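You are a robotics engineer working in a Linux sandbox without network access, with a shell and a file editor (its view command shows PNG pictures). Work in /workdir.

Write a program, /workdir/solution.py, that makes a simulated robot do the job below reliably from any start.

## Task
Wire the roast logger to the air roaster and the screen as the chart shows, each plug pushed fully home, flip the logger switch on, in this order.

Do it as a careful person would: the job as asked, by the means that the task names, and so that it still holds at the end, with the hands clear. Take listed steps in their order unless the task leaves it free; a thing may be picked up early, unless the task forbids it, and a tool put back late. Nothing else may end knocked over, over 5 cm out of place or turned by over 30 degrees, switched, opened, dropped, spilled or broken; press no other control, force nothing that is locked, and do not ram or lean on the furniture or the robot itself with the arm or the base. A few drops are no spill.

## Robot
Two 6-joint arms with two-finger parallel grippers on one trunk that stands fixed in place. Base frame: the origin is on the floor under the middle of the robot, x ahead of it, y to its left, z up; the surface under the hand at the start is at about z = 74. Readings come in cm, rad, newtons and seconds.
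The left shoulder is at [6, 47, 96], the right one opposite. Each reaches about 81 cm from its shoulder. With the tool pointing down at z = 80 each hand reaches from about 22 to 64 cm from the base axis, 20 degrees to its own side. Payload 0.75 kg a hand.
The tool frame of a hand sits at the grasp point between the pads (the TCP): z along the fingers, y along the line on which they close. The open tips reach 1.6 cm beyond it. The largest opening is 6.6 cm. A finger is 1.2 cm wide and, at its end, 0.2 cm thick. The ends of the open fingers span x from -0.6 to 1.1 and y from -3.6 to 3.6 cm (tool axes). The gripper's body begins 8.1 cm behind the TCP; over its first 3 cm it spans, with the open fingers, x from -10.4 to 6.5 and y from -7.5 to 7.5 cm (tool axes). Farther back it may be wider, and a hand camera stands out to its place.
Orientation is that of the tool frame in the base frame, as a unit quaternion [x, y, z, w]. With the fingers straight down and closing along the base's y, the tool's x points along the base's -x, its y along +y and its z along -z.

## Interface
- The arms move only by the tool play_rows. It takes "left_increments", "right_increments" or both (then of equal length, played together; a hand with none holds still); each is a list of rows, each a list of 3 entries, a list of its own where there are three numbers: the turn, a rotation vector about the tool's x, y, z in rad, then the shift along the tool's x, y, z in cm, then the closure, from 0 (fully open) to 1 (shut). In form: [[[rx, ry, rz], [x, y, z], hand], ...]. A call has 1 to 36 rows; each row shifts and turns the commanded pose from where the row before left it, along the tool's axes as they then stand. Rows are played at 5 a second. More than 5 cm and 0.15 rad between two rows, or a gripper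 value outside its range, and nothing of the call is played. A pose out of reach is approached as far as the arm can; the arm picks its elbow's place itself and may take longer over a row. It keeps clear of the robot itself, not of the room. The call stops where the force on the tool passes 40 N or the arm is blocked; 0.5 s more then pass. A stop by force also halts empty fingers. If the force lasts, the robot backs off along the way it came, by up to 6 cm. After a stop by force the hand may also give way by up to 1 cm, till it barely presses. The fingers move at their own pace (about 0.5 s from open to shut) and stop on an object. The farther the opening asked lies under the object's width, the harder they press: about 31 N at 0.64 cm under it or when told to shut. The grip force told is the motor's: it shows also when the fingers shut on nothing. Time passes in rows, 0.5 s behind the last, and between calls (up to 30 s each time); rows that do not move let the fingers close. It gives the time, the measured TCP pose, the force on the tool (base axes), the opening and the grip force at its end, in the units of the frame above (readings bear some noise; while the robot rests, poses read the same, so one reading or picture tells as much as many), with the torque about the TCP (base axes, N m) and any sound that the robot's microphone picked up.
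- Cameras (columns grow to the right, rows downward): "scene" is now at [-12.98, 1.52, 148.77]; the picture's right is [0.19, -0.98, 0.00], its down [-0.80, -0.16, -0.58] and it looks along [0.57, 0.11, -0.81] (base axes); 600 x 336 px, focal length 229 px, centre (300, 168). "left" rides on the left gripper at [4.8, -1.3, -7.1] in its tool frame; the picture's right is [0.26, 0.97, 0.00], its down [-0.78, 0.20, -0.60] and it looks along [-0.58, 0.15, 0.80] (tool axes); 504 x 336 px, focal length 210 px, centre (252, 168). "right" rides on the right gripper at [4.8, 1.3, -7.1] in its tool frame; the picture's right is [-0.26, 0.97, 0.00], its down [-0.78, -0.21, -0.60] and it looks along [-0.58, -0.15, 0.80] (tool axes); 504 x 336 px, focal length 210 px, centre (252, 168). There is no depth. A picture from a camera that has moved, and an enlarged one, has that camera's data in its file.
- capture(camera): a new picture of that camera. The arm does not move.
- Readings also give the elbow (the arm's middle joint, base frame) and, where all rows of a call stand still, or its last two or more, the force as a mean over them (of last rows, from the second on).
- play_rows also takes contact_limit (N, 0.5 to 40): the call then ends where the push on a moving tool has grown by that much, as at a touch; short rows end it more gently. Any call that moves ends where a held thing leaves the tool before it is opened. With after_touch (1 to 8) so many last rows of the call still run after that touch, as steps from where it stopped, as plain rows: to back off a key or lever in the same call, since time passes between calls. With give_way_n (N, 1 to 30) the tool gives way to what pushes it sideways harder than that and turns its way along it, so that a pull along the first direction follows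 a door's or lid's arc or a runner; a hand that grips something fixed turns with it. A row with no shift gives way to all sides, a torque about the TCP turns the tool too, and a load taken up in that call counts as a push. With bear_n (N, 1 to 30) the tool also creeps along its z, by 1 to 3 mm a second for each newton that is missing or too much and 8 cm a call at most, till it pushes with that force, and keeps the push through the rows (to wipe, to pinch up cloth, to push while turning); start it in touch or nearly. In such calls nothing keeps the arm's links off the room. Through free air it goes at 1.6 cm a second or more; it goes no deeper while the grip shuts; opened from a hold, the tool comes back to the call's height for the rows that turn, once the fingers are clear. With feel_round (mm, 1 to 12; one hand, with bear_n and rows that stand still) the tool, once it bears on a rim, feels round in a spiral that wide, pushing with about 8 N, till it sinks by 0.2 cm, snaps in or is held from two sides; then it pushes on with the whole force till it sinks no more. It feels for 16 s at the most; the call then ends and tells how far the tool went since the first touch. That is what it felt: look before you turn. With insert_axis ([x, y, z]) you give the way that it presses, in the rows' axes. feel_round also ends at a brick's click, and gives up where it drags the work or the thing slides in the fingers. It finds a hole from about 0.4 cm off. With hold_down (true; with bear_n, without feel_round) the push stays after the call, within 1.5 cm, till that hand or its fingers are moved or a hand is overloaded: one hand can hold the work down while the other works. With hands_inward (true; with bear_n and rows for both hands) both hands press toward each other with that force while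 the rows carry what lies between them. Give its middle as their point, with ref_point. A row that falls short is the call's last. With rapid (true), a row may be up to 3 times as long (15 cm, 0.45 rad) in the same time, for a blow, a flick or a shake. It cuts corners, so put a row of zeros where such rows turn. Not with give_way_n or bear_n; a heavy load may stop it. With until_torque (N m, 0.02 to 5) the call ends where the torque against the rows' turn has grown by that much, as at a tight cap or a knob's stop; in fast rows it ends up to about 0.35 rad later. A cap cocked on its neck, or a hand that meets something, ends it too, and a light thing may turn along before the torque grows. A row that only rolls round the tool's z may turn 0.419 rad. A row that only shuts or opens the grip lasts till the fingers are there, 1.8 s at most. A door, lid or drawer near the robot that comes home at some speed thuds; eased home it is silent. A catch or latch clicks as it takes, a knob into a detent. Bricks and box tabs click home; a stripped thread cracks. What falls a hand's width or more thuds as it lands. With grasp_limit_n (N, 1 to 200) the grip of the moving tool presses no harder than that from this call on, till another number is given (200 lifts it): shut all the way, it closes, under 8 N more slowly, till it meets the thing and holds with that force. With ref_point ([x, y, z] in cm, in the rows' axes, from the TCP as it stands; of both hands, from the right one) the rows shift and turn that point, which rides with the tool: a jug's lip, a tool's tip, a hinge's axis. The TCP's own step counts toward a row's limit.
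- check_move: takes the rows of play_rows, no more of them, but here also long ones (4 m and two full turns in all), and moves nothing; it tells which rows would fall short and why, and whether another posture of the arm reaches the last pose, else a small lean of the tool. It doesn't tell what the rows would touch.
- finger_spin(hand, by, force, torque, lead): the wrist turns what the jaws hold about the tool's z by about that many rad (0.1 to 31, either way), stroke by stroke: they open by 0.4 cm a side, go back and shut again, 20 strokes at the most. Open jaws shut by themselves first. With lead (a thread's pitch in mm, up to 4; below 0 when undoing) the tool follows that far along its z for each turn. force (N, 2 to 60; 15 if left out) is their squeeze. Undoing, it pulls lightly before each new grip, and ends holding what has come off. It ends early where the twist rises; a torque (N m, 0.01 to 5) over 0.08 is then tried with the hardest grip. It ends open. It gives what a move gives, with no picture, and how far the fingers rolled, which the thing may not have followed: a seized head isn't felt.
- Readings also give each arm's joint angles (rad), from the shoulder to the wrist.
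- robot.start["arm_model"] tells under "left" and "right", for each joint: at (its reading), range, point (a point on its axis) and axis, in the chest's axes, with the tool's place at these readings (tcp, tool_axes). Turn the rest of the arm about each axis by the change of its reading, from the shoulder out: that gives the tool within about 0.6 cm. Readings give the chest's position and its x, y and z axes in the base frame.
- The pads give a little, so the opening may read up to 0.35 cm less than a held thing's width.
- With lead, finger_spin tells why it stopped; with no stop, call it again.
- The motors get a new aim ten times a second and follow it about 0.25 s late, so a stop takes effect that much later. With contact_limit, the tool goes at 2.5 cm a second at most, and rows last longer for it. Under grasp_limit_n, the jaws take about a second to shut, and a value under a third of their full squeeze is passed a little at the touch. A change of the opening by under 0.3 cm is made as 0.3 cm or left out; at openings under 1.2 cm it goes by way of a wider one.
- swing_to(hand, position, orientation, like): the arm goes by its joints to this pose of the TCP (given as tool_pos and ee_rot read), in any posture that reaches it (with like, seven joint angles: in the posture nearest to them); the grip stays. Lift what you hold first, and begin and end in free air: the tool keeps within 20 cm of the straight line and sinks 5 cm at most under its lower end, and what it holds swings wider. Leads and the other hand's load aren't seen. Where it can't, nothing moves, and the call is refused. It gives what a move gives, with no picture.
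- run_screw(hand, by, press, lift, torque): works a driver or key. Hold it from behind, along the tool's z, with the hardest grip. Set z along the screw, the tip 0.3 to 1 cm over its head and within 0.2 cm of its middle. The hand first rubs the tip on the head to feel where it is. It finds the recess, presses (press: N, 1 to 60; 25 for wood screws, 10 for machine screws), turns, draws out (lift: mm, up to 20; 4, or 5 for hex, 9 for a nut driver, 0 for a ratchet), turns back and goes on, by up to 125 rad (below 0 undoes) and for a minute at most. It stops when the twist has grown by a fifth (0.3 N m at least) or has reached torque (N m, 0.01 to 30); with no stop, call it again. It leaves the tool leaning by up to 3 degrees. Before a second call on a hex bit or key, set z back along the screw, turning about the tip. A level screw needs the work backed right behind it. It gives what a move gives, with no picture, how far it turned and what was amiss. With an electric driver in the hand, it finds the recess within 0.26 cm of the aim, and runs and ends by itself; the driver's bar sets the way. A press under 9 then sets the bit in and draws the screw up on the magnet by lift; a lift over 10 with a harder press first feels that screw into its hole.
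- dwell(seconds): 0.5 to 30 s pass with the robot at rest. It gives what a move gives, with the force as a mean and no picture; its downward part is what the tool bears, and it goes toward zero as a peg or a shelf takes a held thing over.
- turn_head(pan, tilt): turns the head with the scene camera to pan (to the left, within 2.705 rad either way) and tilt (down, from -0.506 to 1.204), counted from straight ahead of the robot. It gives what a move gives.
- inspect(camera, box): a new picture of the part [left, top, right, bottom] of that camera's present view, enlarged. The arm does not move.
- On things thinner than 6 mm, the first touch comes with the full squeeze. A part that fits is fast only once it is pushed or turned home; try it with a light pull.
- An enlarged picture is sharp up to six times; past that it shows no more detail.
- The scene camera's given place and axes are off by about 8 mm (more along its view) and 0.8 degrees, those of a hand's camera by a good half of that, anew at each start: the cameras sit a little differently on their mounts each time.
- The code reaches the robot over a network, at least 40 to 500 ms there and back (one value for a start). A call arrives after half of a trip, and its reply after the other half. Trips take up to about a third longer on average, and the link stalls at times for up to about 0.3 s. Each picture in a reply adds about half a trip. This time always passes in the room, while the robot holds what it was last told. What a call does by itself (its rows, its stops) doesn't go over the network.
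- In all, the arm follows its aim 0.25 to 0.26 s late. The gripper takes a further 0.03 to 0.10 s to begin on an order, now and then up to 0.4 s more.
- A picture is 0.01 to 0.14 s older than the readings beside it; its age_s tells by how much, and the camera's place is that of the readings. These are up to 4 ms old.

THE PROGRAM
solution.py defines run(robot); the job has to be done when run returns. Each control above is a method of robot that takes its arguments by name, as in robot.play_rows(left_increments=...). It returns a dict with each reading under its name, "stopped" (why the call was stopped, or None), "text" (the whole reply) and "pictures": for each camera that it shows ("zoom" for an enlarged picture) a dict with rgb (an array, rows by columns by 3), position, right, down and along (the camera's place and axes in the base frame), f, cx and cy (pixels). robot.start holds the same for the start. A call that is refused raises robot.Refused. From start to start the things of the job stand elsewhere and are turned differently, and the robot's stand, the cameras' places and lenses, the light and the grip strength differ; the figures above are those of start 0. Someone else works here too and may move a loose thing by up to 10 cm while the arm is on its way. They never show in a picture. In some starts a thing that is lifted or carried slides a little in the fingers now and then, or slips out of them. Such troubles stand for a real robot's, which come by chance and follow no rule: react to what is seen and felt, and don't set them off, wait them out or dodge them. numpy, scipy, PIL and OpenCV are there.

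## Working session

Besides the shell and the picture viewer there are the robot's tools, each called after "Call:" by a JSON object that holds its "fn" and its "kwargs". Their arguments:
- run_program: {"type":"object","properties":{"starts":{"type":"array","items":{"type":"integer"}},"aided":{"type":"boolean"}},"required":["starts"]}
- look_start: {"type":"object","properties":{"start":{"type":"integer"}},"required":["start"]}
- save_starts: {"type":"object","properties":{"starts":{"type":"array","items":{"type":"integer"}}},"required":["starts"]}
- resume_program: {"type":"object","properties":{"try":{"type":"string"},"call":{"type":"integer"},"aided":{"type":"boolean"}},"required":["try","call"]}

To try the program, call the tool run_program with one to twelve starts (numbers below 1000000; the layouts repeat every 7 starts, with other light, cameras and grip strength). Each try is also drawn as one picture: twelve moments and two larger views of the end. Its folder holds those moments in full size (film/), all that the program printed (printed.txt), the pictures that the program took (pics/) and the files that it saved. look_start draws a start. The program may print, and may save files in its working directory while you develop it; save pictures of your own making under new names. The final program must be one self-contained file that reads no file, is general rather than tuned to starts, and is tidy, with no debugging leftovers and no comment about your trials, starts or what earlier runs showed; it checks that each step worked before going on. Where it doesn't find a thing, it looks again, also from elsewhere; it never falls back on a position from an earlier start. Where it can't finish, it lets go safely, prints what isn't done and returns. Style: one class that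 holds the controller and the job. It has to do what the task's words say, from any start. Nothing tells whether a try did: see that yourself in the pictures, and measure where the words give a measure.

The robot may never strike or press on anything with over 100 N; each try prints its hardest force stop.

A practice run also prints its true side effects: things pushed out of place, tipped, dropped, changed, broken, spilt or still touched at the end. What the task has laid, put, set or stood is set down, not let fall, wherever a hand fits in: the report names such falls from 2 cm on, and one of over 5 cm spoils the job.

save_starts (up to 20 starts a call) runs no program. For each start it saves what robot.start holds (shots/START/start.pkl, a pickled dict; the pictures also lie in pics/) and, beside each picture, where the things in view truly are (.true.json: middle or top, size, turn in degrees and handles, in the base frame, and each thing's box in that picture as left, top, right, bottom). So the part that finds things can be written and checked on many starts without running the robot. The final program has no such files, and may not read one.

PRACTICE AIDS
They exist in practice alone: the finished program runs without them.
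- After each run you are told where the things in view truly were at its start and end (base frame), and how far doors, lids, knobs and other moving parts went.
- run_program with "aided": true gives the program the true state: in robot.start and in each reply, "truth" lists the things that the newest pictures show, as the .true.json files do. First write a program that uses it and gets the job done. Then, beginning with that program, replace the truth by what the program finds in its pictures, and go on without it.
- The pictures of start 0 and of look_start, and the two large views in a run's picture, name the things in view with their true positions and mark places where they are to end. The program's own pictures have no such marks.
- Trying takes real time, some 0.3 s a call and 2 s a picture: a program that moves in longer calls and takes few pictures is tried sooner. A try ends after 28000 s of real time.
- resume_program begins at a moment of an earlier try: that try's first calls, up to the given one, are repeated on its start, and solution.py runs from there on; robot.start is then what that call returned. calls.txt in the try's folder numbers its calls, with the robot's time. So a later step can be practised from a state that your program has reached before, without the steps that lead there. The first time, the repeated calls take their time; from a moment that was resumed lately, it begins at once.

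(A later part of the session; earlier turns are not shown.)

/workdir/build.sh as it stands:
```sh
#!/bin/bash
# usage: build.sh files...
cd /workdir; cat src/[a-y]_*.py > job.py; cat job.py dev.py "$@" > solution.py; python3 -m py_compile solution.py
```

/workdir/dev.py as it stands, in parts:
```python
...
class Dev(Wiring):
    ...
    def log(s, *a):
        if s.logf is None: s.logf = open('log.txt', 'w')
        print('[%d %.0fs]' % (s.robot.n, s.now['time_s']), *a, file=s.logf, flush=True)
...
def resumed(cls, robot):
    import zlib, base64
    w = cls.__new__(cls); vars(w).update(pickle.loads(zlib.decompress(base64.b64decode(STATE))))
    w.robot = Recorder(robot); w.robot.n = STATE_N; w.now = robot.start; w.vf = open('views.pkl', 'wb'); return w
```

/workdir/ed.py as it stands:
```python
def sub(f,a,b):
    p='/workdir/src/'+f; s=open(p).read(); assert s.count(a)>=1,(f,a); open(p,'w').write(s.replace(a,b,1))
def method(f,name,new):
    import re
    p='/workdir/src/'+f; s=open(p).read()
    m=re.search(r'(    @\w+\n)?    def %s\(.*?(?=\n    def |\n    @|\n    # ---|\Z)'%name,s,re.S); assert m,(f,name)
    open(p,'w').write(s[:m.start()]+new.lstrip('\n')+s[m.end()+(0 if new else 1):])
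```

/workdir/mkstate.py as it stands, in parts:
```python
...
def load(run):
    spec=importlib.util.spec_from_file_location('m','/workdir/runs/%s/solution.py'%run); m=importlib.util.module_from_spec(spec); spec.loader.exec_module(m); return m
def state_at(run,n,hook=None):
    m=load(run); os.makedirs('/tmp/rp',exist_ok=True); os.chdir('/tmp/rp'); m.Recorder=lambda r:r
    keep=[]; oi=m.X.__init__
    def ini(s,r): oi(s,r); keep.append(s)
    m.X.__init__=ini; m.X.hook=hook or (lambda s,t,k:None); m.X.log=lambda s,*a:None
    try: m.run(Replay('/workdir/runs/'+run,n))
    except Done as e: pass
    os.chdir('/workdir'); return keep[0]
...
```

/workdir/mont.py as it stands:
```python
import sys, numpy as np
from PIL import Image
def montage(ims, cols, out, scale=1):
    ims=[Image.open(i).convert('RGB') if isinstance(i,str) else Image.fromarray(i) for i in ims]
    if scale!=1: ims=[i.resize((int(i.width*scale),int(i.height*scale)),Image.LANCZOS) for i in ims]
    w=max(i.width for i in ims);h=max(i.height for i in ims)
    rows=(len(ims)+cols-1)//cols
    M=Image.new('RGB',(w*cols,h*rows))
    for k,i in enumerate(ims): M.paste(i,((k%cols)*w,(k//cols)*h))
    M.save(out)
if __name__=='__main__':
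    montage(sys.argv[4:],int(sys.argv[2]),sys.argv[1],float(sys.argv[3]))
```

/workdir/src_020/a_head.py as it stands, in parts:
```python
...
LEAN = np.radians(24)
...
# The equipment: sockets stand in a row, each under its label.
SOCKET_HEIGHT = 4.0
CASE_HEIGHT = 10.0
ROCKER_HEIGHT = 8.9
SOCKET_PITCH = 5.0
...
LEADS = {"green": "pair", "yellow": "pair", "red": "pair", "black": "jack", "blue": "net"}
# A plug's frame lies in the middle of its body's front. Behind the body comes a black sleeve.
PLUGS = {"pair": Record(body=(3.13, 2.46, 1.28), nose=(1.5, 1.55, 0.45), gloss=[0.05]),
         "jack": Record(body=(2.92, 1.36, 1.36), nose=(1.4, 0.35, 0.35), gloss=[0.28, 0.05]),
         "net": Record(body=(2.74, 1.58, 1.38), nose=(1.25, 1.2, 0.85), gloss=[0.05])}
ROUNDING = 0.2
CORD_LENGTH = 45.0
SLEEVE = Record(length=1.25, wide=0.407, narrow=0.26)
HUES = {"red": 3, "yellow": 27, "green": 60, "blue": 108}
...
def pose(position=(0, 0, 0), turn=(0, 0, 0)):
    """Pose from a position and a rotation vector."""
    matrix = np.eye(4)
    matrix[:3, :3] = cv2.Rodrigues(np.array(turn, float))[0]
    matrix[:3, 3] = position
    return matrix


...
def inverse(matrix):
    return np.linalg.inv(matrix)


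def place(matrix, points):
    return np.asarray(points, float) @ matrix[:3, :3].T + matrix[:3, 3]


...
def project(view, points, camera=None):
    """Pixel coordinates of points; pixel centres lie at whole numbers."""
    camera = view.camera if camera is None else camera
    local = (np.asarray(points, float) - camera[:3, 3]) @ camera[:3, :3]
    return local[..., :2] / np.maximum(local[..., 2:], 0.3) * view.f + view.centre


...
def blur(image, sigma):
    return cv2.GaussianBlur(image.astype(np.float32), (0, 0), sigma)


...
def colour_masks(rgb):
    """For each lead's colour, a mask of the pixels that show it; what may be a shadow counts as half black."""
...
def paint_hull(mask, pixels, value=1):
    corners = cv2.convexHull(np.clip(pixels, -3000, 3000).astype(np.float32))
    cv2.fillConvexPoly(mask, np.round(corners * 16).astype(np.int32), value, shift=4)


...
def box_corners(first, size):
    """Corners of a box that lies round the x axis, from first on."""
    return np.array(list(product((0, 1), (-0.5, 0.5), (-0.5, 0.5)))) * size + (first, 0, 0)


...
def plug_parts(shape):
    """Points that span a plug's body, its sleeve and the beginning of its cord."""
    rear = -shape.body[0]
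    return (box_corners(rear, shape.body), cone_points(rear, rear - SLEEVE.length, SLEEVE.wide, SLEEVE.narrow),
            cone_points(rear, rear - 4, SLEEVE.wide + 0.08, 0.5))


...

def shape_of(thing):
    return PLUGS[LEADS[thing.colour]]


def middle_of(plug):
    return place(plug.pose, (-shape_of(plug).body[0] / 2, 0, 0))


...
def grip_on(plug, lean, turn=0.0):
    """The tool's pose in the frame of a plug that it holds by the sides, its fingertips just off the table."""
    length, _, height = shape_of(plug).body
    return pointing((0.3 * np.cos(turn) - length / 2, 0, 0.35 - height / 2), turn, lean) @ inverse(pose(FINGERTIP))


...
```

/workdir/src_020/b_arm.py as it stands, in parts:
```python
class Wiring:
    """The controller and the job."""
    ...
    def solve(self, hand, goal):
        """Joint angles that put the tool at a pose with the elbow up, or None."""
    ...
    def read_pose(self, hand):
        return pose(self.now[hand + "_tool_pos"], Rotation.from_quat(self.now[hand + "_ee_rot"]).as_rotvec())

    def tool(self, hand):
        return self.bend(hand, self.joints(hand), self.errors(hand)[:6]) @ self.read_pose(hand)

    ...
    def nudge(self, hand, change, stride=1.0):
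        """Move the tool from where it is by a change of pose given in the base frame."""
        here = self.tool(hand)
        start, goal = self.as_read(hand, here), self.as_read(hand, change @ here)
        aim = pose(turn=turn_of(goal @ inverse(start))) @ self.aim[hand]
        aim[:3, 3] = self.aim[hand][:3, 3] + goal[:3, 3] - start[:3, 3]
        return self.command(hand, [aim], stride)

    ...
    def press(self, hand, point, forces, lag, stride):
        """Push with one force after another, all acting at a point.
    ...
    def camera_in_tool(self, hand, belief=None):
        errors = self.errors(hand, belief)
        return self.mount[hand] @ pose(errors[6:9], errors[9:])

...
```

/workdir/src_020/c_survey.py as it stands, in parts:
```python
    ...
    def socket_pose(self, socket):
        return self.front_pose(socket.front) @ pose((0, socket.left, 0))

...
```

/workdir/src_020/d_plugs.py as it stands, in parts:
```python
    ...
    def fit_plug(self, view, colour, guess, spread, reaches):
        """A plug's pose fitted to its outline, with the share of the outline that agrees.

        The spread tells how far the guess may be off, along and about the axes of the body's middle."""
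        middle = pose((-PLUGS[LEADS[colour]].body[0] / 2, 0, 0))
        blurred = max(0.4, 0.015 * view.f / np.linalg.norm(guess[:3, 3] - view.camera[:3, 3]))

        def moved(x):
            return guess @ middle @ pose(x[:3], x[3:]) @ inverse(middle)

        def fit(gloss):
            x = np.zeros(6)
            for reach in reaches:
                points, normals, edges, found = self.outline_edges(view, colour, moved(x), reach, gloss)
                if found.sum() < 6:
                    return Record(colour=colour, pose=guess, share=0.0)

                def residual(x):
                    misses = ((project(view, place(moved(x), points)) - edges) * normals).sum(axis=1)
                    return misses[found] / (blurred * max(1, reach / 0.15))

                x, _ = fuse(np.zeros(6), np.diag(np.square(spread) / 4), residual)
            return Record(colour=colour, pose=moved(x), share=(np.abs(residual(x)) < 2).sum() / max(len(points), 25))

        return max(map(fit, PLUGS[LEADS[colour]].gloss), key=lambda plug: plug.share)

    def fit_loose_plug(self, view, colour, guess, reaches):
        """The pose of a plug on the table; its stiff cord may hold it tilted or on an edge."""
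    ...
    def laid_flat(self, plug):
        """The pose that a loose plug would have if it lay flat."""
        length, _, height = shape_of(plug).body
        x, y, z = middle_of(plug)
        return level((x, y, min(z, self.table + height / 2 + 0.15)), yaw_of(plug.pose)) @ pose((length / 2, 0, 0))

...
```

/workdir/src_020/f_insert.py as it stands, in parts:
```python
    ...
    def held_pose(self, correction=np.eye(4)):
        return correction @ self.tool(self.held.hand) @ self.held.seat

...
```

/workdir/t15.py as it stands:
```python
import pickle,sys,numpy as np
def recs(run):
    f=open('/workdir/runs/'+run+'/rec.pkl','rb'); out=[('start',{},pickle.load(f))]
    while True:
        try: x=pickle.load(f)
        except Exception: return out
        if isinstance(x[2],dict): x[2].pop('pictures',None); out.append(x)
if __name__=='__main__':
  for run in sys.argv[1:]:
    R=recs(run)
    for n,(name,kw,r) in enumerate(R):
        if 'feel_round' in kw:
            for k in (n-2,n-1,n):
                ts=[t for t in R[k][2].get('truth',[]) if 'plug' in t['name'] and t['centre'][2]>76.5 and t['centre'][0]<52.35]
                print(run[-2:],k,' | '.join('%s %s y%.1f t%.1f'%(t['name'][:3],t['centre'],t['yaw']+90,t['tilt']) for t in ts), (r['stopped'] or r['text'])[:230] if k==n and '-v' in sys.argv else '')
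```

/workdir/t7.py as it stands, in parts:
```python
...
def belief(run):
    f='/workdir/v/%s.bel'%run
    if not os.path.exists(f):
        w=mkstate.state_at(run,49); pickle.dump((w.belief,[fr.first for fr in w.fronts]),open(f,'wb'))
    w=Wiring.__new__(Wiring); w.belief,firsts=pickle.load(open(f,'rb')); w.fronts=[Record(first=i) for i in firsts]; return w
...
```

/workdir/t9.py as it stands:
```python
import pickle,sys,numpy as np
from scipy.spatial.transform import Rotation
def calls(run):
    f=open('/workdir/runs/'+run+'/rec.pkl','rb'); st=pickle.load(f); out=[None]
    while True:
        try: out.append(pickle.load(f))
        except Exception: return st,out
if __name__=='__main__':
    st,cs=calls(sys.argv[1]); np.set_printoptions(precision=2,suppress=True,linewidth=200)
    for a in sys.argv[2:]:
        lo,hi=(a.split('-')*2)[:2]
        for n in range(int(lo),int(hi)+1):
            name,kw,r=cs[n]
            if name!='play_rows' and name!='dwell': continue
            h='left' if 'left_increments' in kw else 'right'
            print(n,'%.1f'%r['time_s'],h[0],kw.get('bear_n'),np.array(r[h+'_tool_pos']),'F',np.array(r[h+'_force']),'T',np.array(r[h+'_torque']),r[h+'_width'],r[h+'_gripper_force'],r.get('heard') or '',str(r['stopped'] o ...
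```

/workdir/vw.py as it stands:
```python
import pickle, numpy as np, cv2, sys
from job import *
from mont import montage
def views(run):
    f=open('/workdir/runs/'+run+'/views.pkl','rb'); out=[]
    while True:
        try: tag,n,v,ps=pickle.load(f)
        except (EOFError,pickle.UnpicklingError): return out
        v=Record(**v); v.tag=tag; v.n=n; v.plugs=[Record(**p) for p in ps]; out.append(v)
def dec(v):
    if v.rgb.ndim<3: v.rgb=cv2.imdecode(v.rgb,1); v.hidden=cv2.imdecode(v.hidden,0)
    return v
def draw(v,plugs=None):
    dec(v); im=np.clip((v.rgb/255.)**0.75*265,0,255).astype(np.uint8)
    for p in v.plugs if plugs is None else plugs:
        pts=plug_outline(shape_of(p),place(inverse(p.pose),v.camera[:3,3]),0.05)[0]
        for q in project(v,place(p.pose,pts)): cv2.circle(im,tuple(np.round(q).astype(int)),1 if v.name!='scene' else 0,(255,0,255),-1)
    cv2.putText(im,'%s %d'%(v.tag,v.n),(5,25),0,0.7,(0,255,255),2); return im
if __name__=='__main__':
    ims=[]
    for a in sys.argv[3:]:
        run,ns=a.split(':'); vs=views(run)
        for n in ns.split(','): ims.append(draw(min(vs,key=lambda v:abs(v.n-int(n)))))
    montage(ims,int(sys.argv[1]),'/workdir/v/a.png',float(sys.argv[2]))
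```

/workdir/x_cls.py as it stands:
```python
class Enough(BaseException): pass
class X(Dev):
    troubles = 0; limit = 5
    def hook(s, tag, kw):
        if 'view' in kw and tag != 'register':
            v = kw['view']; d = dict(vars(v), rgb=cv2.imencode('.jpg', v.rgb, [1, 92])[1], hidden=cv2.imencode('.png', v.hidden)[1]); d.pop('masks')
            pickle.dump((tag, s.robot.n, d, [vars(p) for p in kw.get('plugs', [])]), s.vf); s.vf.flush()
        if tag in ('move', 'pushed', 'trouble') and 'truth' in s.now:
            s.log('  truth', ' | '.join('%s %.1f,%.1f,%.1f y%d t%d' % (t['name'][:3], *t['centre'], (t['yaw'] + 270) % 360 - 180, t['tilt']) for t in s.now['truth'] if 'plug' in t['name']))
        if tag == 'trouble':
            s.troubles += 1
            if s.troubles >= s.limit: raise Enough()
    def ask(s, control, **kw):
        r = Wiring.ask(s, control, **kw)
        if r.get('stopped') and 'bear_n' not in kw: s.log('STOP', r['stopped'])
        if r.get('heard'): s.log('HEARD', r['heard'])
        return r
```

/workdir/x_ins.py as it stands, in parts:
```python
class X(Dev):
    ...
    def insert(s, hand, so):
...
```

```bash
cd /workdir && cat > x_a.py <<'E'
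def run(robot):
    w = resumed(X, robot); hand = w.held.hand
    so = min(w.sockets, key=lambda s: np.linalg.norm(w.socket_pose(s)[:3, 3] - w.tool(hand)[:3, 3]))
    S = w.socket_pose(so)
    def show(f):
        v = w.ask('capture', camera=hand); t = [t for t in v['truth'] if 'plug' in t['name'] and np.linalg.norm(np.array(t['centre']) - w.tool(hand)[:3, 3]) < 3]
        print(f, '%.0fs' % w.now['time_s'], (inverse(S) @ w.held_pose())[:3, 3], 'F', np.array(w.now[hand + '_force']), 'T', np.array(w.now[hand + '_torque']), w.heard, [(x['centre'], x['yaw'], x['tilt']) for x in t], str(w.now['stopped'])[20:70])
    rock = np.array([(0, 0), (0, 1), (0, -1), (1, -1), (1, 1), (-1, 1), (-1, -1), (0, 0)])
    def push(force, sideways=((0, 0),), stride=2.0):
        w.press(hand, w.held_pose()[:3, 3], [S[:3, :3] @ (force, *side) for side in sideways], lag, stride)
    with np.printoptions(precision=2, suppress=True, linewidth=200):
        w.heard = ''; show(0)
        w.nudge(hand, pose((0.45, 0, 0)), 0.5); show('n')
        lag = w.solve(hand, w.aim[hand]) - w.solve(hand, w.read_pose(hand))
        w.nudge(hand, pose((0.9, 0, 0)), 0.5); show('n')
        for f in (8, 16, 20, 23, 26):
            push(f, 4 * rock, 0.8); show(f)
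            if w.heard: break
        push(0); show(0)
E
./build.sh state.py x_cls.py x_a.py
```

```text
(no output)
```

Call:
{"fn": "resume_program", "kwargs": {"try": "020_start16", "call": 330, "aided": true}}

```text
start 16: the program ran to its end; ended at 777 s after 15 calls; force stops 1, the hardest at 40 N; side effects: log green lead a is still touched; picture: runs/021_start16/film.png
truly, at the start (base frame, cm): green lead middle [30.2, 33.6, 74.3]; green plug middle [42.4, 43.5, 74.6], turned -70.0 degrees; green plug middle [45.9, 34.1, 74.6], turned -70.0 degrees; yellow lead middle [33.3, 1.0, 74.3]; yellow plug middle [46.9, 8.9, 74.6], turned -78.0 degrees; yellow plug middle [48.9, -0.9, 74.6], turned -78.0 degrees; red lead middle [33.7, 19.4, 74.3]; red plug middle [48.1, 25.5, 74.6], turned -86.0 degrees; red plug middle [48.9, 15.6, 74.6], turned -86.0 degrees; black lead middle [35.2, -10.2, 74.3]; black plug middle [46.4, -5.4, 74.7], turned -91.0 degrees; black plug middle [46.2, -15.4, 74.7], turned -91.0 degrees; blue lead middle [33.3, -26.5, 74.3]; blue plug middle [45.7, -22.7, 74.7], turned -95.0 degrees; blue plug middle [44.8, -32.6, 74.7], turned -95.0 degrees; logger switch middle [58.0, -12.3, 82.6], turned to 8.0 degrees (shut 8.0, open -8.0)
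truly, at the end (base frame, cm): green lead middle [41.4, 15.2, 76.3]; green plug middle [52.6, 34.0, 78.2], turned -90.0 degrees; green plug middle [52.5, -3.5, 78.2], turned -89.0 degrees; yellow lead middle [41.5, 10.1, 75.9]; yellow plug middle [52.6, 29.0, 78.2], turned -90.0 degrees; yellow plug middle [52.5, -8.5, 78.2], turned -90.0 degrees; red lead middle [38.6, 12.5, 75.6]; red plug middle [52.5, 24.0, 78.2], turned -90.0 degrees; red plug middle [52.5, 1.5, 78.2], turned -89.0 degrees; black lead middle [41.2, 14.6, 75.2]; black plug middle [51.0, 5.5, 74.7], turned -110.0 degrees; blue lead middle [33.3, -26.5, 74.3]; blue plug middle [45.7, -22.7, 74.7], turned -95.0 degrees; blue plug middle [44.8, -32.6, 74.7], turned -95.0 degrees; logger switch middle [58.0, -12.3, 82.6], turned to 8.0 degrees (shut 8.0, open -8.0)
truly, parts that move: logger switch turns from 8 (shut) to -8 (open) degrees: 8 at the start, 8 to 8 on the way, 8 at the end
0 744s [-2.02  0.08  0.01] F [-6.2  0.4  2.2] T [-0.01  0.01  0.04]  [([50.7, 34.0, 78.1], -90.0, 90)] 
n 747s [-1.58  0.03 -0.05] F [-7.9  1.1  2.2] T [-0.03 -0.09  0.08]  [([51.1, 34.0, 78.1], -90.0, 90)] 
n 749s [-1.49  0.01 -0.34] F [-19.9   3.4   8.1] T [-0.05 -0.31  0.1 ]  [([51.2, 34.0, 77.9], -89.0, 93)] 
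8 755s [-1.1  -0.01 -0.18] F [-11.1   1.2   1.8] T [-0.03 -0.05 -0.01]  [([51.5, 34.0, 78.0], -89.0, 94)] 
16 761s [-0.73  0.01 -0.16] F [-22.6   1.3   2.7] T [ 0.03 -0.04  0.  ]  [([51.9, 34.0, 78.1], -90.0, 93)] 
20 767s [-0.28  0.02 -0.04] F [-18.7   0.2  -1.9] T [0.08 0.38 0.02]  [([52.3, 34.0, 78.2], -90.0, 90)] 
23 773s [ 0.02  0.02 -0.03] F [-30.7   1.4   1.9] T [-0.07 -0.12  0.07] snap [([52.6, 34.0, 78.2], -90.0, 90)] 
0 776s [-0.    0.04 -0.01] F [-11.8   2.1   5.1] T [ 0.06 -0.23  0.15] snap [([52.6, 34.0, 78.2], -90.0, 90)]
```

```bash
cd /workdir && python3 - <<'E'
import pickle, mkstate
for s in ('14','16'):
    w=mkstate.state_at('020_start'+s,60)
    pickle.dump({k:v for k,v in vars(w).items() if k not in('robot','logf','vf')},open('/workdir/w20_%s.pkl'%s,'wb'))
E
python3 - <<'E'
import os; os.chdir('/workdir')
from ed import *
sub('a_head.py','SOCKET_HEIGHT = 4.0\nCASE_HEIGHT = 10.0\nROCKER_HEIGHT = 8.9','SOCKET_HEIGHT = 4.2\nCASE_HEIGHT = 10.2\nROCKER_HEIGHT = 9.1')
sub('a_head.py','body=(3.13, 2.46, 1.28)','body=(3.2, 2.5, 1.3)')
sub('a_head.py','body=(2.92, 1.36, 1.36)','body=(3.0, 1.4, 1.4)')
sub('a_head.py','body=(2.74, 1.58, 1.38), nose=(1.25,','body=(2.8, 1.6, 1.4), nose=(1.3,')
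sub('a_head.py','length=1.25, wide=0.407, narrow=0.26','length=1.25, wide=0.415, narrow=0.265')
sub('a_head.py','''def shape_of(thing):''','''def cover(view, colour, plug):
    """How well a plug's outline encloses the pixels of its colour: 1 if they fill it and none spill over."""
    shape = PLUGS[LEADS[colour]]
    body, _, cord = plug_parts(shape)
    zones = np.zeros_like(view.hidden)
    for zone, part in enumerate((box_corners(-shape.body[0] - 0.3, np.add(shape.body, 0.6)), body, cord), 1):
        paint_hull(zones, project(view, place(plug, part)), zone)
    zones[view.hidden > 0] = 0
    around, within = (view.masks[colour][zones == zone] for zone in (1, 2))
    return within.sum() / (within.size + 1) - around.sum() / (around.size + 1)


def shape_of(thing):''')
sub('d_plugs.py','''        return max(map(fit, PLUGS[LEADS[colour]].gloss), key=lambda plug: plug.share)
''','''        plug = max(map(fit, PLUGS[LEADS[colour]].gloss), key=lambda plug: plug.share)
        plug.merit = plug.share + cover(view, colour, plug.pose)
        return plug

    def fit_held_plug(self, view, colour, guess):
        """The pose of a plug between the fingers, where it may have slid or tipped."""
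        plug = self.fit_plug(view, colour, guess, (0.3, 0.15, 0.2, 0.04, 0.15, 0.06), (0.2, 0.1, 0.06))
        if plug.merit > 1.6:
            return plug
        shifts = np.linspace(-0.9, 0.9, 7)
        guesses = [max((guess @ pose((x - 1.5, 0, z), (0, pitch, 0)) @ pose((1.5, 0, 0)) for x, z in product(shifts, shifts[1:-1])),
                       key=lambda other: cover(view, colour, other)) for pitch in np.linspace(-0.6, 0.6, 7)]
        other = max((self.fit_plug(view, colour, other, (0.4, 0.1, 0.3, 0.04, 0.2, 0.04), (0.25, 0.12, 0.06))
                     for other in guesses), key=lambda plug: plug.merit)
        return other if other.merit > plug.merit + 0.15 else plug
''')
E
./build.sh x_cls.py x_job.py; cat > t17.py <<'E'
# in-hand fits against truth
import sys,time
from vw import *
from t15 import recs
np.set_printoptions(precision=2,suppress=True,linewidth=200)
ims=[]
for s in ('14','16'):
    w=Wiring.__new__(Wiring); vars(w).update(pickle.load(open('w20_%s.pkl'%s,'rb'))); R=recs('020_start'+s)
    for v in views('020_start'+s):
        if v.tag!='hold' or v.plugs[0].colour not in sys.argv[1]: continue
        dec(v); v.masks=colour_masks(v.rgb); old=v.plugs[0]
        tool=v.camera@inverse(w.camera_in_tool(v.name))
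        ts=[t for t in R[v.n][2]['truth'] if t['name']==old.colour+' plug' and np.linalg.norm(np.array(t['centre'])-tool[:3,3])<4]
        if not ts: continue
        tr=90-ts[0]['tilt']
        if abs(tr)<4 and v.n%5: continue
        lean=np.arcsin(tool[:3,2]@(old.pose[:3,0]*(1,1,0))) if abs(tr)<4 else LEAN
        guess=tool@inverse(grip_on(old,lean))@pose((0,0,-0.35))
        t0=time.time(); p=w.fit_held_plug(v,old.colour,guess)
        print(s,v.n,old.colour,'true',tr,'old %.0f %.2f'%(np.degrees(-np.arcsin(old.pose[2,0])),old.share),'new %.0f share %.2f merit %.2f'%(np.degrees(-np.arcsin(p.pose[2,0])),p.share,p.merit),(inverse(guess)@p.pose@pose((-1.5,0,0)))[:3,3]+(1.5,0,0),'%.1fs'%(time.time()-t0))
        if abs(np.degrees(-np.arcsin(p.pose[2,0]))-tr)>5: ims.append(draw(v,[p]))
if ims: montage(ims[:12],4,'/workdir/v/a.png',0.7)
E
python3 t17.py black,blue
```

```text
14 251 black true 65 old 5 0.36 new 4 share 0.40 merit 0.79 [ 0.35 -0.04  0.36] 0.4s
14 270 black true 1 old -1 0.89 new -0 share 0.89 merit 1.31 [0.33 0.02 0.13] 0.4s
14 282 black true 64 old -38 0.39 new -15 share 0.41 merit 0.57 [0.88 0.02 0.74] 0.4s
14 360 blue true 0 old 1 0.96 new 0 share 0.96 merit 1.33 [ 0.23 -0.02  0.12] 0.3s
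14 390 blue true 0 old -1 1.00 new -2 share 0.93 merit 1.21 [ 0.34 -0.04  0.16] 0.3s
14 395 blue true 0 old -1 0.93 new -0 share 0.92 merit 1.24 [0.15 0.01 0.31] 0.3s
14 415 black true 0 old 0 1.00 new 1 share 1.00 merit 1.51 [ 0.14 -0.   -0.06] 0.4s
14 427 black true 62 old 33 0.61 new 4 share 0.50 merit 1.01 [-0.69  0.08  0.94] 0.4s
14 495 black true 1 old 1 0.97 new 1 share 0.97 merit 1.61 [0.06 0.   0.15] 0.0s
14 507 black true 62 old 20 0.48 new 19 share 0.36 merit 0.76 [0.77 0.09 0.39] 0.4s
14 527 black true 23 old 32 0.80 new 22 share 0.76 merit 1.39 [0.68 0.03 0.58] 0.4s
14 529 black true -5 old 2 0.84 new 3 share 0.68 merit 1.41 [0.69 0.05 0.26] 0.4s
14 531 black true -6 old 2 0.84 new 1 share 0.64 merit 1.36 [0.7  0.05 0.31] 0.4s
14 533 black true -5 old 2 0.84 new 1 share 0.68 merit 1.40 [0.71 0.04 0.31] 0.4s
14 541 black true -9 old 3 0.96 new -3 share 0.48 merit 1.07 [0.39 0.17 0.11] 0.4s
14 543 black true -13 old -1 0.83 new 0 share 0.64 merit 1.28 [ 0.81  0.09 -0.01] 0.4s
14 545 black true -13 old -11 0.85 new -14 share 0.80 merit 1.25 [0.61 0.03 0.62] 0.4s
14 553 black true -4 old 2 0.72 new -6 share 0.80 merit 1.42 [0.46 0.03 0.69] 0.4s
14 557 black true -5 old 3 0.82 new -6 share 0.76 merit 1.40 [0.39 0.03 0.7 ] 0.4s
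14 561 black true -4 old 12 0.86 new -6 share 0.72 merit 1.33 [0.29 0.04 0.72] 0.4s
14 565 black true -4 old 11 0.88 new -5 share 0.76 merit 1.36 [0.16 0.04 0.73] 0.4s
14 587 black true 19 old 26 0.79 new 24 share 0.48 merit 1.09 [ 0.7   0.15 -0.42] 0.4s
14 589 black true -4 old -3 0.93 new -6 share 0.72 merit 1.23 [0.17 0.07 0.32] 0.4s
14 593 black true -4 old 1 0.93 new -1 share 1.00 merit 1.58 [0.07 0.02 0.3 ] 0.4s
14 610 black true 1 old 2 0.93 new 1 share 0.97 merit 1.45 [-0.26  0.03 -0.28] 0.4s
16 245 black true 0 old 0 0.96 new 0 share 0.96 merit 1.52 [0.3  0.01 0.07] 0.4s
16 253 black true 63 old 11 0.40 new 32 share 0.28 merit 0.58 [ 0.17 -0.03  0.57] 0.4s
16 375 blue true -2 old -2 1.00 new -1 share 0.96 merit 1.24 [ 0.4  -0.02  0.04] 0.3s
16 405 blue true 0 old 0 0.88 new 0 share 0.85 merit 1.01 [ 0.4  -0.04  0.21] 0.3s
16 415 blue true -45 old -2 0.70 new -44 share 0.95 merit 1.58 [-0.76 -0.02 -0.23] 0.3s
16 440 black true 1 old 1 1.00 new 1 share 1.00 merit 1.50 [0.21 0.02 0.04] 0.4s
16 452 black true 64 old 3 0.28 new 36 share 0.56 merit 0.82 [0.52 0.16 0.36] 0.4s
16 475 blue true 0 old -1 0.96 new -3 share 0.89 merit 1.04 [ 0.24 -0.04  0.11] 0.3s
16 503 black true 15 old 28 0.86 new 15 share 0.64 merit 1.27 [0.29 0.03 0.24] 0.4s
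16 505 black true -13 old -2 0.86 new -12 share 0.64 merit 0.86 [-0.8  -0.08  0.92] 0.4s
16 507 black true -10 old -0 0.86 new -8 share 0.56 merit 0.86 [-0.83 -0.07  0.86] 0.4s
16 509 black true -10 old -2 0.88 new 2 share 0.45 merit 0.88 [-1.28  0.18  0.39] 0.4s
16 516 black true -14 old 2 0.86 new -3 share 0.32 merit 0.62 [ 1.05 -0.01  0.63] 0.4s
16 518 black true -16 old -1 0.86 new -1 share 0.50 merit 0.93 [-1.17  0.16  0.17] 0.4s
16 520 black true -16 old 3 0.86 new -20 share 0.56 merit 0.47 [0.49 0.11 0.11] 0.4s
16 522 black true -16 old 3 0.92 new -26 share 0.50 merit 0.50 [0.15 0.05 0.16] 0.4s
16 530 black true -24 old 7 0.72 new -26 share 0.80 merit 0.92 [0.22 0.07 0.26] 0.4s
16 555 black true 10 old 10 0.72 new 9 share 0.64 merit 1.19 [ 0.31 -0.    0.39] 0.4s
16 561 black true -22 old -4 0.81 new -35 share 0.52 merit 0.54 [0.37 0.14 0.08] 0.4s
16 569 black true -20 old 5 0.79 new -25 share 0.56 merit 0.69 [0.38 0.07 0.25] 0.4s
16 594 black true 7 old 6 0.68 new 6 share 0.56 merit 1.09 [0.34 0.04 0.35] 0.4s
16 600 black true 1 old -7 0.76 new 2 share 0.60 merit 1.03 [0.35 0.05 0.41] 0.4s
16 606 black true 75 old 2 0.44 new 22 share 0.35 merit 0.70 [-1.2   0.01  0.8 ] 0.4s
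16 626 black true 16 old 28 1.00 new 16 share 0.60 merit 1.35 [0.55 0.03 0.23] 0.4s
16 628 black true -12 old 2 0.75 new -22 share 0.28 merit 0.71 [-0.35 -0.01  0.02] 0.4s
16 630 black true -14 old 1 0.81 new -9 share 0.59 merit 1.07 [-0.92  0.14  0.37] 0.4s
16 632 black true -15 old -2 0.74 new -16 share 0.44 merit 0.96 [-1.2   0.1   0.41] 0.4s
16 638 black true -21 old 2 0.82 new -27 share 0.42 merit 0.50 [0.36 0.12 0.13] 0.4s
16 663 black true 13 old 7 0.56 new 19 share 0.56 merit 1.13 [0.29 0.01 0.37] 0.4s
16 665 black true 6 old -2 0.52 new 13 share 0.52 merit 1.06 [0.3  0.03 0.35] 0.4s
16 667 black true 6 old 3 0.64 new 1 share 0.54 merit 1.03 [0.29 0.06 0.09] 0.4s
16 677 black true 71 old -22 0.59 new -11 share 0.37 merit 0.35 [ 0.17  0.04 -0.01] 0.4s
16 697 black true 19 old 32 0.73 new 19 share 0.48 merit 1.19 [0.23 0.01 0.47] 0.4s
16 699 black true -13 old 0 0.84 new -32 share 0.36 merit 0.75 [-0.7   0.09 -0.13] 0.4s
16 701 black true -13 old 27 0.71 new -30 share 0.43 merit 0.60 [-0.6   0.06 -0.28] 0.4s
16 703 black true -41 old 5 0.63 new -25 share 0.68 merit 0.83 [-0.6   0.17  0.52] 0.4s
```

```bash
cd /workdir && cat > t18.py <<'E'
# black plug fits (loose and just lifted) against true pitch, for variants of the tint
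import sys,time,job
from vw import *
from t15 import recs
np.set_printoptions(precision=2,suppress=True,linewidth=200)
base=job.tint
def mk(f):
    def tint(rgb,colour):
        if colour!='black': return base(rgb,colour)
        r,g,b=np.moveaxis(blur(rgb,0.6),2,0); return f(r,g,b)
    return tint
V={'old':base,'a':mk(lambda r,g,b:-0.5*np.log(np.maximum(r-60,0)+np.maximum(r-b,0)+15)),'b':mk(lambda r,g,b:-0.5*np.log(np.maximum(r-90,0)+np.maximum(r-b,0)+25)),'c':mk(lambda r,g,b:-0.5*np.log(np.maximum(2*r-b,0)*1.0+50))}
cases=[]
for s in ('14','16'):
    w=Wiring.__new__(Wiring); vars(w).update(pickle.load(open('w20_%s.pkl'%s,'rb'))); R=recs('020_start'+s); last=None
    w.belief[24]-=0.2
    for v in views('020_start'+s):
        first=v.tag=='hold' and last=='near'; last=v.tag
        if not (first or v.tag in('near','hover')) or not v.plugs or v.plugs[0].colour!='black': continue
        dec(v); v.masks=colour_masks(v.rgb); old=v.plugs[0]
        ts=[t for t in R[v.n][2]['truth'] if t['name']=='black plug' and np.linalg.norm(np.array(t['centre'])-middle_of(old))<3]
        if ts: cases.append((s,w,v,old,90-ts[0]['tilt']))
res=[]
for s,w,v,old,tr in cases:
    row=[]
    for k,f in V.items():
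        job.tint=f
        if v.tag=='hold':
            tool=v.camera@inverse(w.camera_in_tool(v.name)); guess=tool@inverse(grip_on(old,np.arcsin(np.hypot(*tool[:2,2]))))@pose((0,0,-0.35))
            p=w.fit_held_plug(v,'black',guess)
        else:
            flat=w.laid_flat(old); flat[2,3]=w.table+0.7
            p=w.fit_loose_plug(v,'black',flat,(0.35,0.2,0.1))
        row.append((np.degrees(-np.arcsin(p.pose[2,0]))-tr,p.share,p.merit,middle_of(p)[2]-w.table))
    res.append((v.tag,tr,row))
    if abs(tr)>3 or max(abs(r[0]) for r in row)>4: print(s,v.n,v.tag,tr,' | '.join('%4.0f %.2f %.2f z%.2f'%r for r in row))
for tag in ('hover','near','hold'):
    a=np.array([r for t,tr,r in res if t==tag and abs(tr)<=3]); print(tag,len(a),'flat: mean',a.mean(0).T.round(2).tolist(),'z std',a[:,:,3].std(0))
E
python3 t18.py
```

```text
14 473 hover 4   -4 0.92 1.65 z0.48 |   -3 0.96 1.70 z0.43 |   -3 0.96 1.68 z0.66 |   -3 0.94 1.65 z0.65
14 484 hover 4   -3 0.98 1.71 z0.64 |   -3 1.00 1.72 z0.64 |   -3 1.00 1.72 z0.64 |   -3 1.00 1.72 z0.64
14 488 near 4   -2 0.92 1.66 z0.81 |   -2 0.92 1.66 z0.80 |   -2 0.92 1.66 z0.80 |   -2 0.94 1.68 z0.81
14 518 hover 23   -7 0.76 1.38 z0.99 |  -10 0.80 1.40 z0.61 |   -6 0.77 1.37 z0.64 |   -1 0.83 1.45 z0.98
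14 522 near 22   -2 0.72 0.99 z1.43 |   -0 0.78 1.02 z1.58 |    1 0.73 1.00 z1.54 |   -0 0.64 0.90 z1.54
14 527 hold 23   -1 0.72 1.36 z7.26 |   -0 0.64 1.29 z7.22 |   -1 0.64 1.28 z7.20 |   -1 0.68 1.31 z7.25
14 578 hover 19   -2 0.80 1.50 z1.17 |   -3 0.87 1.57 z1.12 |   -1 0.87 1.57 z1.09 |   -2 0.78 1.48 z1.16
14 582 near 12  -12 0.18 0.25 z0.64 |    3 0.14 0.12 z1.16 |    0 0.23 0.46 z1.03 |    4 0.25 0.35 z1.26
14 587 hold 19    9 0.97 1.56 z6.87 |    9 0.94 1.54 z6.84 |    9 1.00 1.60 z6.84 |    8 0.97 1.56 z6.84
16 494 hover 18  -13 0.78 1.42 z0.92 |   -5 0.84 1.49 z0.93 |    1 0.98 1.62 z1.20 |    1 1.00 1.64 z1.23
16 498 near 16   -0 0.81 1.50 z0.88 |   -0 0.81 1.50 z0.90 |   -0 0.81 1.50 z0.90 |   -0 0.81 1.50 z0.90
16 503 hold 15   -0 0.64 1.27 z6.05 |   -5 0.58 1.19 z5.88 |    0 0.60 1.23 z6.05 |    0 0.60 1.23 z6.06
16 546 hover 10   -8 0.83 1.57 z0.52 |   -9 0.85 1.57 z0.75 |   -9 0.85 1.57 z0.76 |   -9 0.83 1.55 z0.75
16 550 near 10   -0 0.83 1.46 z0.99 |    1 0.98 1.61 z1.03 |    1 0.98 1.61 z1.03 |    1 0.94 1.56 z1.04
16 555 hold 10   -1 0.64 1.19 z6.65 |   -4 0.56 1.07 z6.31 |   -5 0.56 1.09 z6.38 |   -4 0.48 1.01 z6.42
16 585 hover 10   -9 0.88 1.63 z0.30 |   -9 0.87 1.60 z0.30 |   -9 0.85 1.58 z0.32 |   -9 0.88 1.63 z0.30
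16 589 near 7   -2 0.86 1.44 z0.82 |   -2 0.88 1.46 z0.80 |   -2 0.86 1.44 z0.81 |   -2 0.86 1.44 z0.82
16 594 hold 7   -1 0.56 1.08 z6.36 |   -1 0.68 1.22 z6.26 |   -6 0.56 1.10 z6.30 |   -4 0.60 1.14 z6.29
16 617 hover 20   -6 0.86 1.47 z1.12 |   -7 0.82 1.42 z1.16 |   -6 0.80 1.41 z1.09 |    0 1.00 1.62 z1.17
16 621 near 17   14 0.76 1.21 z0.63 |   -0 0.76 1.26 z0.88 |    0 0.82 1.32 z0.91 |    5 0.76 1.28 z0.88
16 626 hold 16    0 0.60 1.35 z6.60 |   -0 0.72 1.47 z6.60 |   -1 0.68 1.42 z6.56 |    0 0.60 1.35 z6.60
16 654 hover 13  -12 0.83 1.43 z0.77 |  -12 0.83 1.43 z0.78 |  -12 0.79 1.39 z0.78 |  -12 0.81 1.41 z0.78
16 658 near 13   -4 0.79 1.23 z1.07 |   -1 0.91 1.36 z1.13 |   -1 0.89 1.34 z1.14 |   -1 0.89 1.34 z1.13
16 663 hold 13   -1 0.48 1.05 z6.49 |  -10 0.44 0.94 z6.12 |    6 0.56 1.13 z6.67 |   -7 0.41 0.93 z6.39
16 688 hover 21   -6 0.80 1.41 z0.89 |   -6 0.84 1.45 z0.86 |   -7 0.82 1.42 z0.84 |    1 0.98 1.58 z1.25
16 692 near 19    7 0.54 0.98 z0.82 |    1 0.67 1.09 z0.93 |    1 0.60 1.01 z0.97 |    5 0.67 1.12 z0.95
16 697 hold 19    0 0.48 1.19 z6.53 |   -0 0.60 1.31 z6.46 |   -0 0.64 1.35 z6.47 |    1 0.52 1.24 z6.55
hover 9 flat: mean [[-0.18, -0.21, -0.2, -0.17], [0.97, 0.98, 0.96, 0.97], [1.66, 1.67, 1.65, 1.66], [0.72, 0.72, 0.72, 0.72]] z std [0.06 0.06 0.06 0.06]
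near 9 flat: mean [[0.1, 0.11, 0.14, 0.09], [0.98, 0.98, 0.98, 0.98], [1.63, 1.62, 1.62, 1.63], [0.77, 0.78, 0.78, 0.77]] z std [0.05 0.05 0.05 0.05]
hold 10 flat: mean [[-0.72, -0.44, -0.51, -0.29], [0.95, 0.95, 0.93, 0.94], [1.62, 1.62, 1.6, 1.61], [6.16, 6.17, 6.17, 6.18]] z std [0.4  0.41 0.39 0.38]
```

```bash
cd /workdir && python3 t9.py 020_start14 69 134 245-246 535-540 549-550 618-624; python3 - <<'E'
import sys; sys.path.insert(0,'/workdir')
from t15 import *
R=recs('020_start14')
for n in (69,245,622):
    t=R[n][2]['text']; print(n,R[n][2]['stopped']); print([l for l in t.split('\n') if not l.startswith(('left_','right_','chest','head','time'))])
print(R[622][2].keys())
E
grep -l swing_to runs/*/calls.txt
```

```text
69 128.6 r 8 [51.4  -8.9  79.54] F [-4.3 -6.3 -2.1] T [0.2  0.12 0.07] 2.4 27.2  stopped in row 10 (right hand): it sank and bears again, or is held from two sides; the commanded pose is now the measured one
134 290.4 l 8 [52.34 24.49 79.57] F [-1.   0.8  3. ] T [-0.34  0.02 -0.15] 2.4 27.3  stopped in row 10 (left hand): it sank and bears again, or is held from two sides; the commanded pose is now the measured one
245 536.5 l 8 [51.52 19.28 78.46] F [-19.5   1.4  -1.2] T [-0.11  0.11 -0.18] 1.29 27.4  
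246 541.4 l None [51.61 19.27 78.61] F [-31.    4.3   2.5] T [-0.1   0.14 -0.23] 1.29 26.7  
535 1221.5 l 8 [51.63 18.88 79.22] F [-13.7  -0.3  -2.7] T [-0.14  0.25 -0.33] 1.29 26.9  
536 1226.3 l None [51.68 18.83 79.17] F [-19.6  -1.9  -3.7] T [ 0.   -0.03 -0.14] 1.29 27.3  
537 1231.2 l None [51.71 18.76 79.17] F [-21.9  -3.1  -3.9] T [-0.04  0.23 -0.01] 1.29 26.6  
538 1233.2 l None [51.7  18.75 79.19] F [-14.3  -2.3  -2.8] T [0.05 0.05 0.13] 1.29 26.9  
539 1235.8 l None [50.3  20.79 81.43] F [ 5.6 -4.  -4.5] T [ 0.07  0.07 -0.12] 1.29 27.2  
540 1238.2 l None [47.79 18.56 80.67] F [ 3.1 -2.1 -4.1] T [-0.04 -0.09  0.07] 1.29 27.3  
549 1271.9 l 8 [51.81 19.31 79.94] F [-15.8   0.5   0.6] T [ 0.05 -0.14 -0.07] 1.29 27.2  
550 1275.3 l None [51.81 19.41 79.92] F [-2.8  2.8  0.1] T [-0.09  0.03 -0.04] 1.29 27.3  stopped in row 13 (left hand): the arm was blocked; the commanded pose is now the measured one
618 1447.4 r None [ 58.98 -12.36  89.22] F [-11.5  -8.3  -1. ] T [ 0.   -0.09 -0.05] 0.0 20.9  
619 1449.6 r None [ 59.2  -12.06  87.69] F [0.5 0.7 2.4] T [-0.12  0.07  0.06] 0.0 21.9  
620 1451.6 r None [ 59.05 -12.52  85.93] F [0.2 0.2 3. ] T [-0.06  0.15  0.04] 0.0 21.3  
621 1453.4 r None [ 59.15 -12.59  85.15] F [-2.7 -1.2  2.3] T [-0.01  0.05  0.11] 0.0 21.4  
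622 1456.4 r 6 [ 59.36 -12.58  84.62] F [-6.  -4.3  8.4] T [-0.12  0.19  0.07] 0.0 21.0 click 
623 1458.8 r None [ 58.94 -12.84  87.49] F [ 0.4  1.  -3.2] T [ 0.07 -0.09 -0.07] 0.0 21.4  
624 1461.0 r None [ 59.35 -12.5   90.57] F [ 1.2  1.4 -3.1] T [ 0.06 -0.09 -0.09] 0.0 20.7  
69 stopped in row 10 (right hand): it sank and bears again, or is held from two sides; the commanded pose is now the measured one
["right joints allow a turn about the tool's z of: [2.094, -4.014]", 'the right tool went since the first touch: [0.95, -0.05, -0.06]', 'stopped in row 10 (right hand): it sank and bears again, or is held from two sides; the commanded pose is now the measured one']
245 None
["left joints allow a turn about the tool's z of: [3.84, -2.269]", 'the left tool went since the first touch: [0.23, -0.05, -0.37]', 'stops so far: 4, the hardest at 40 N']
622 None
["right joints allow a turn about the tool's z of: [2.269, -3.84]", 'heard: click', 'stops so far: 7, the hardest at 40 N']
dict_keys(['stopped', 'text', 'time_s', 'left_tool_pos', 'left_ee_rot', 'left_force', 'left_mean force', 'left_torque', 'left_width', 'left_gripper_force', 'left_joint angles', 'left_elbow', 'right_tool_pos', 'right_ee_rot', 'right_force', 'right_mean force', 'right_torque', 'right_width', 'right_gripper_force', 'right_joint angles', 'right_elbow', "right joints allow a turn about the tool's z of", 'chest position', 'chest axes', 'head pan, tilt', 'heard', 'stops so far', 'truth'])
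```

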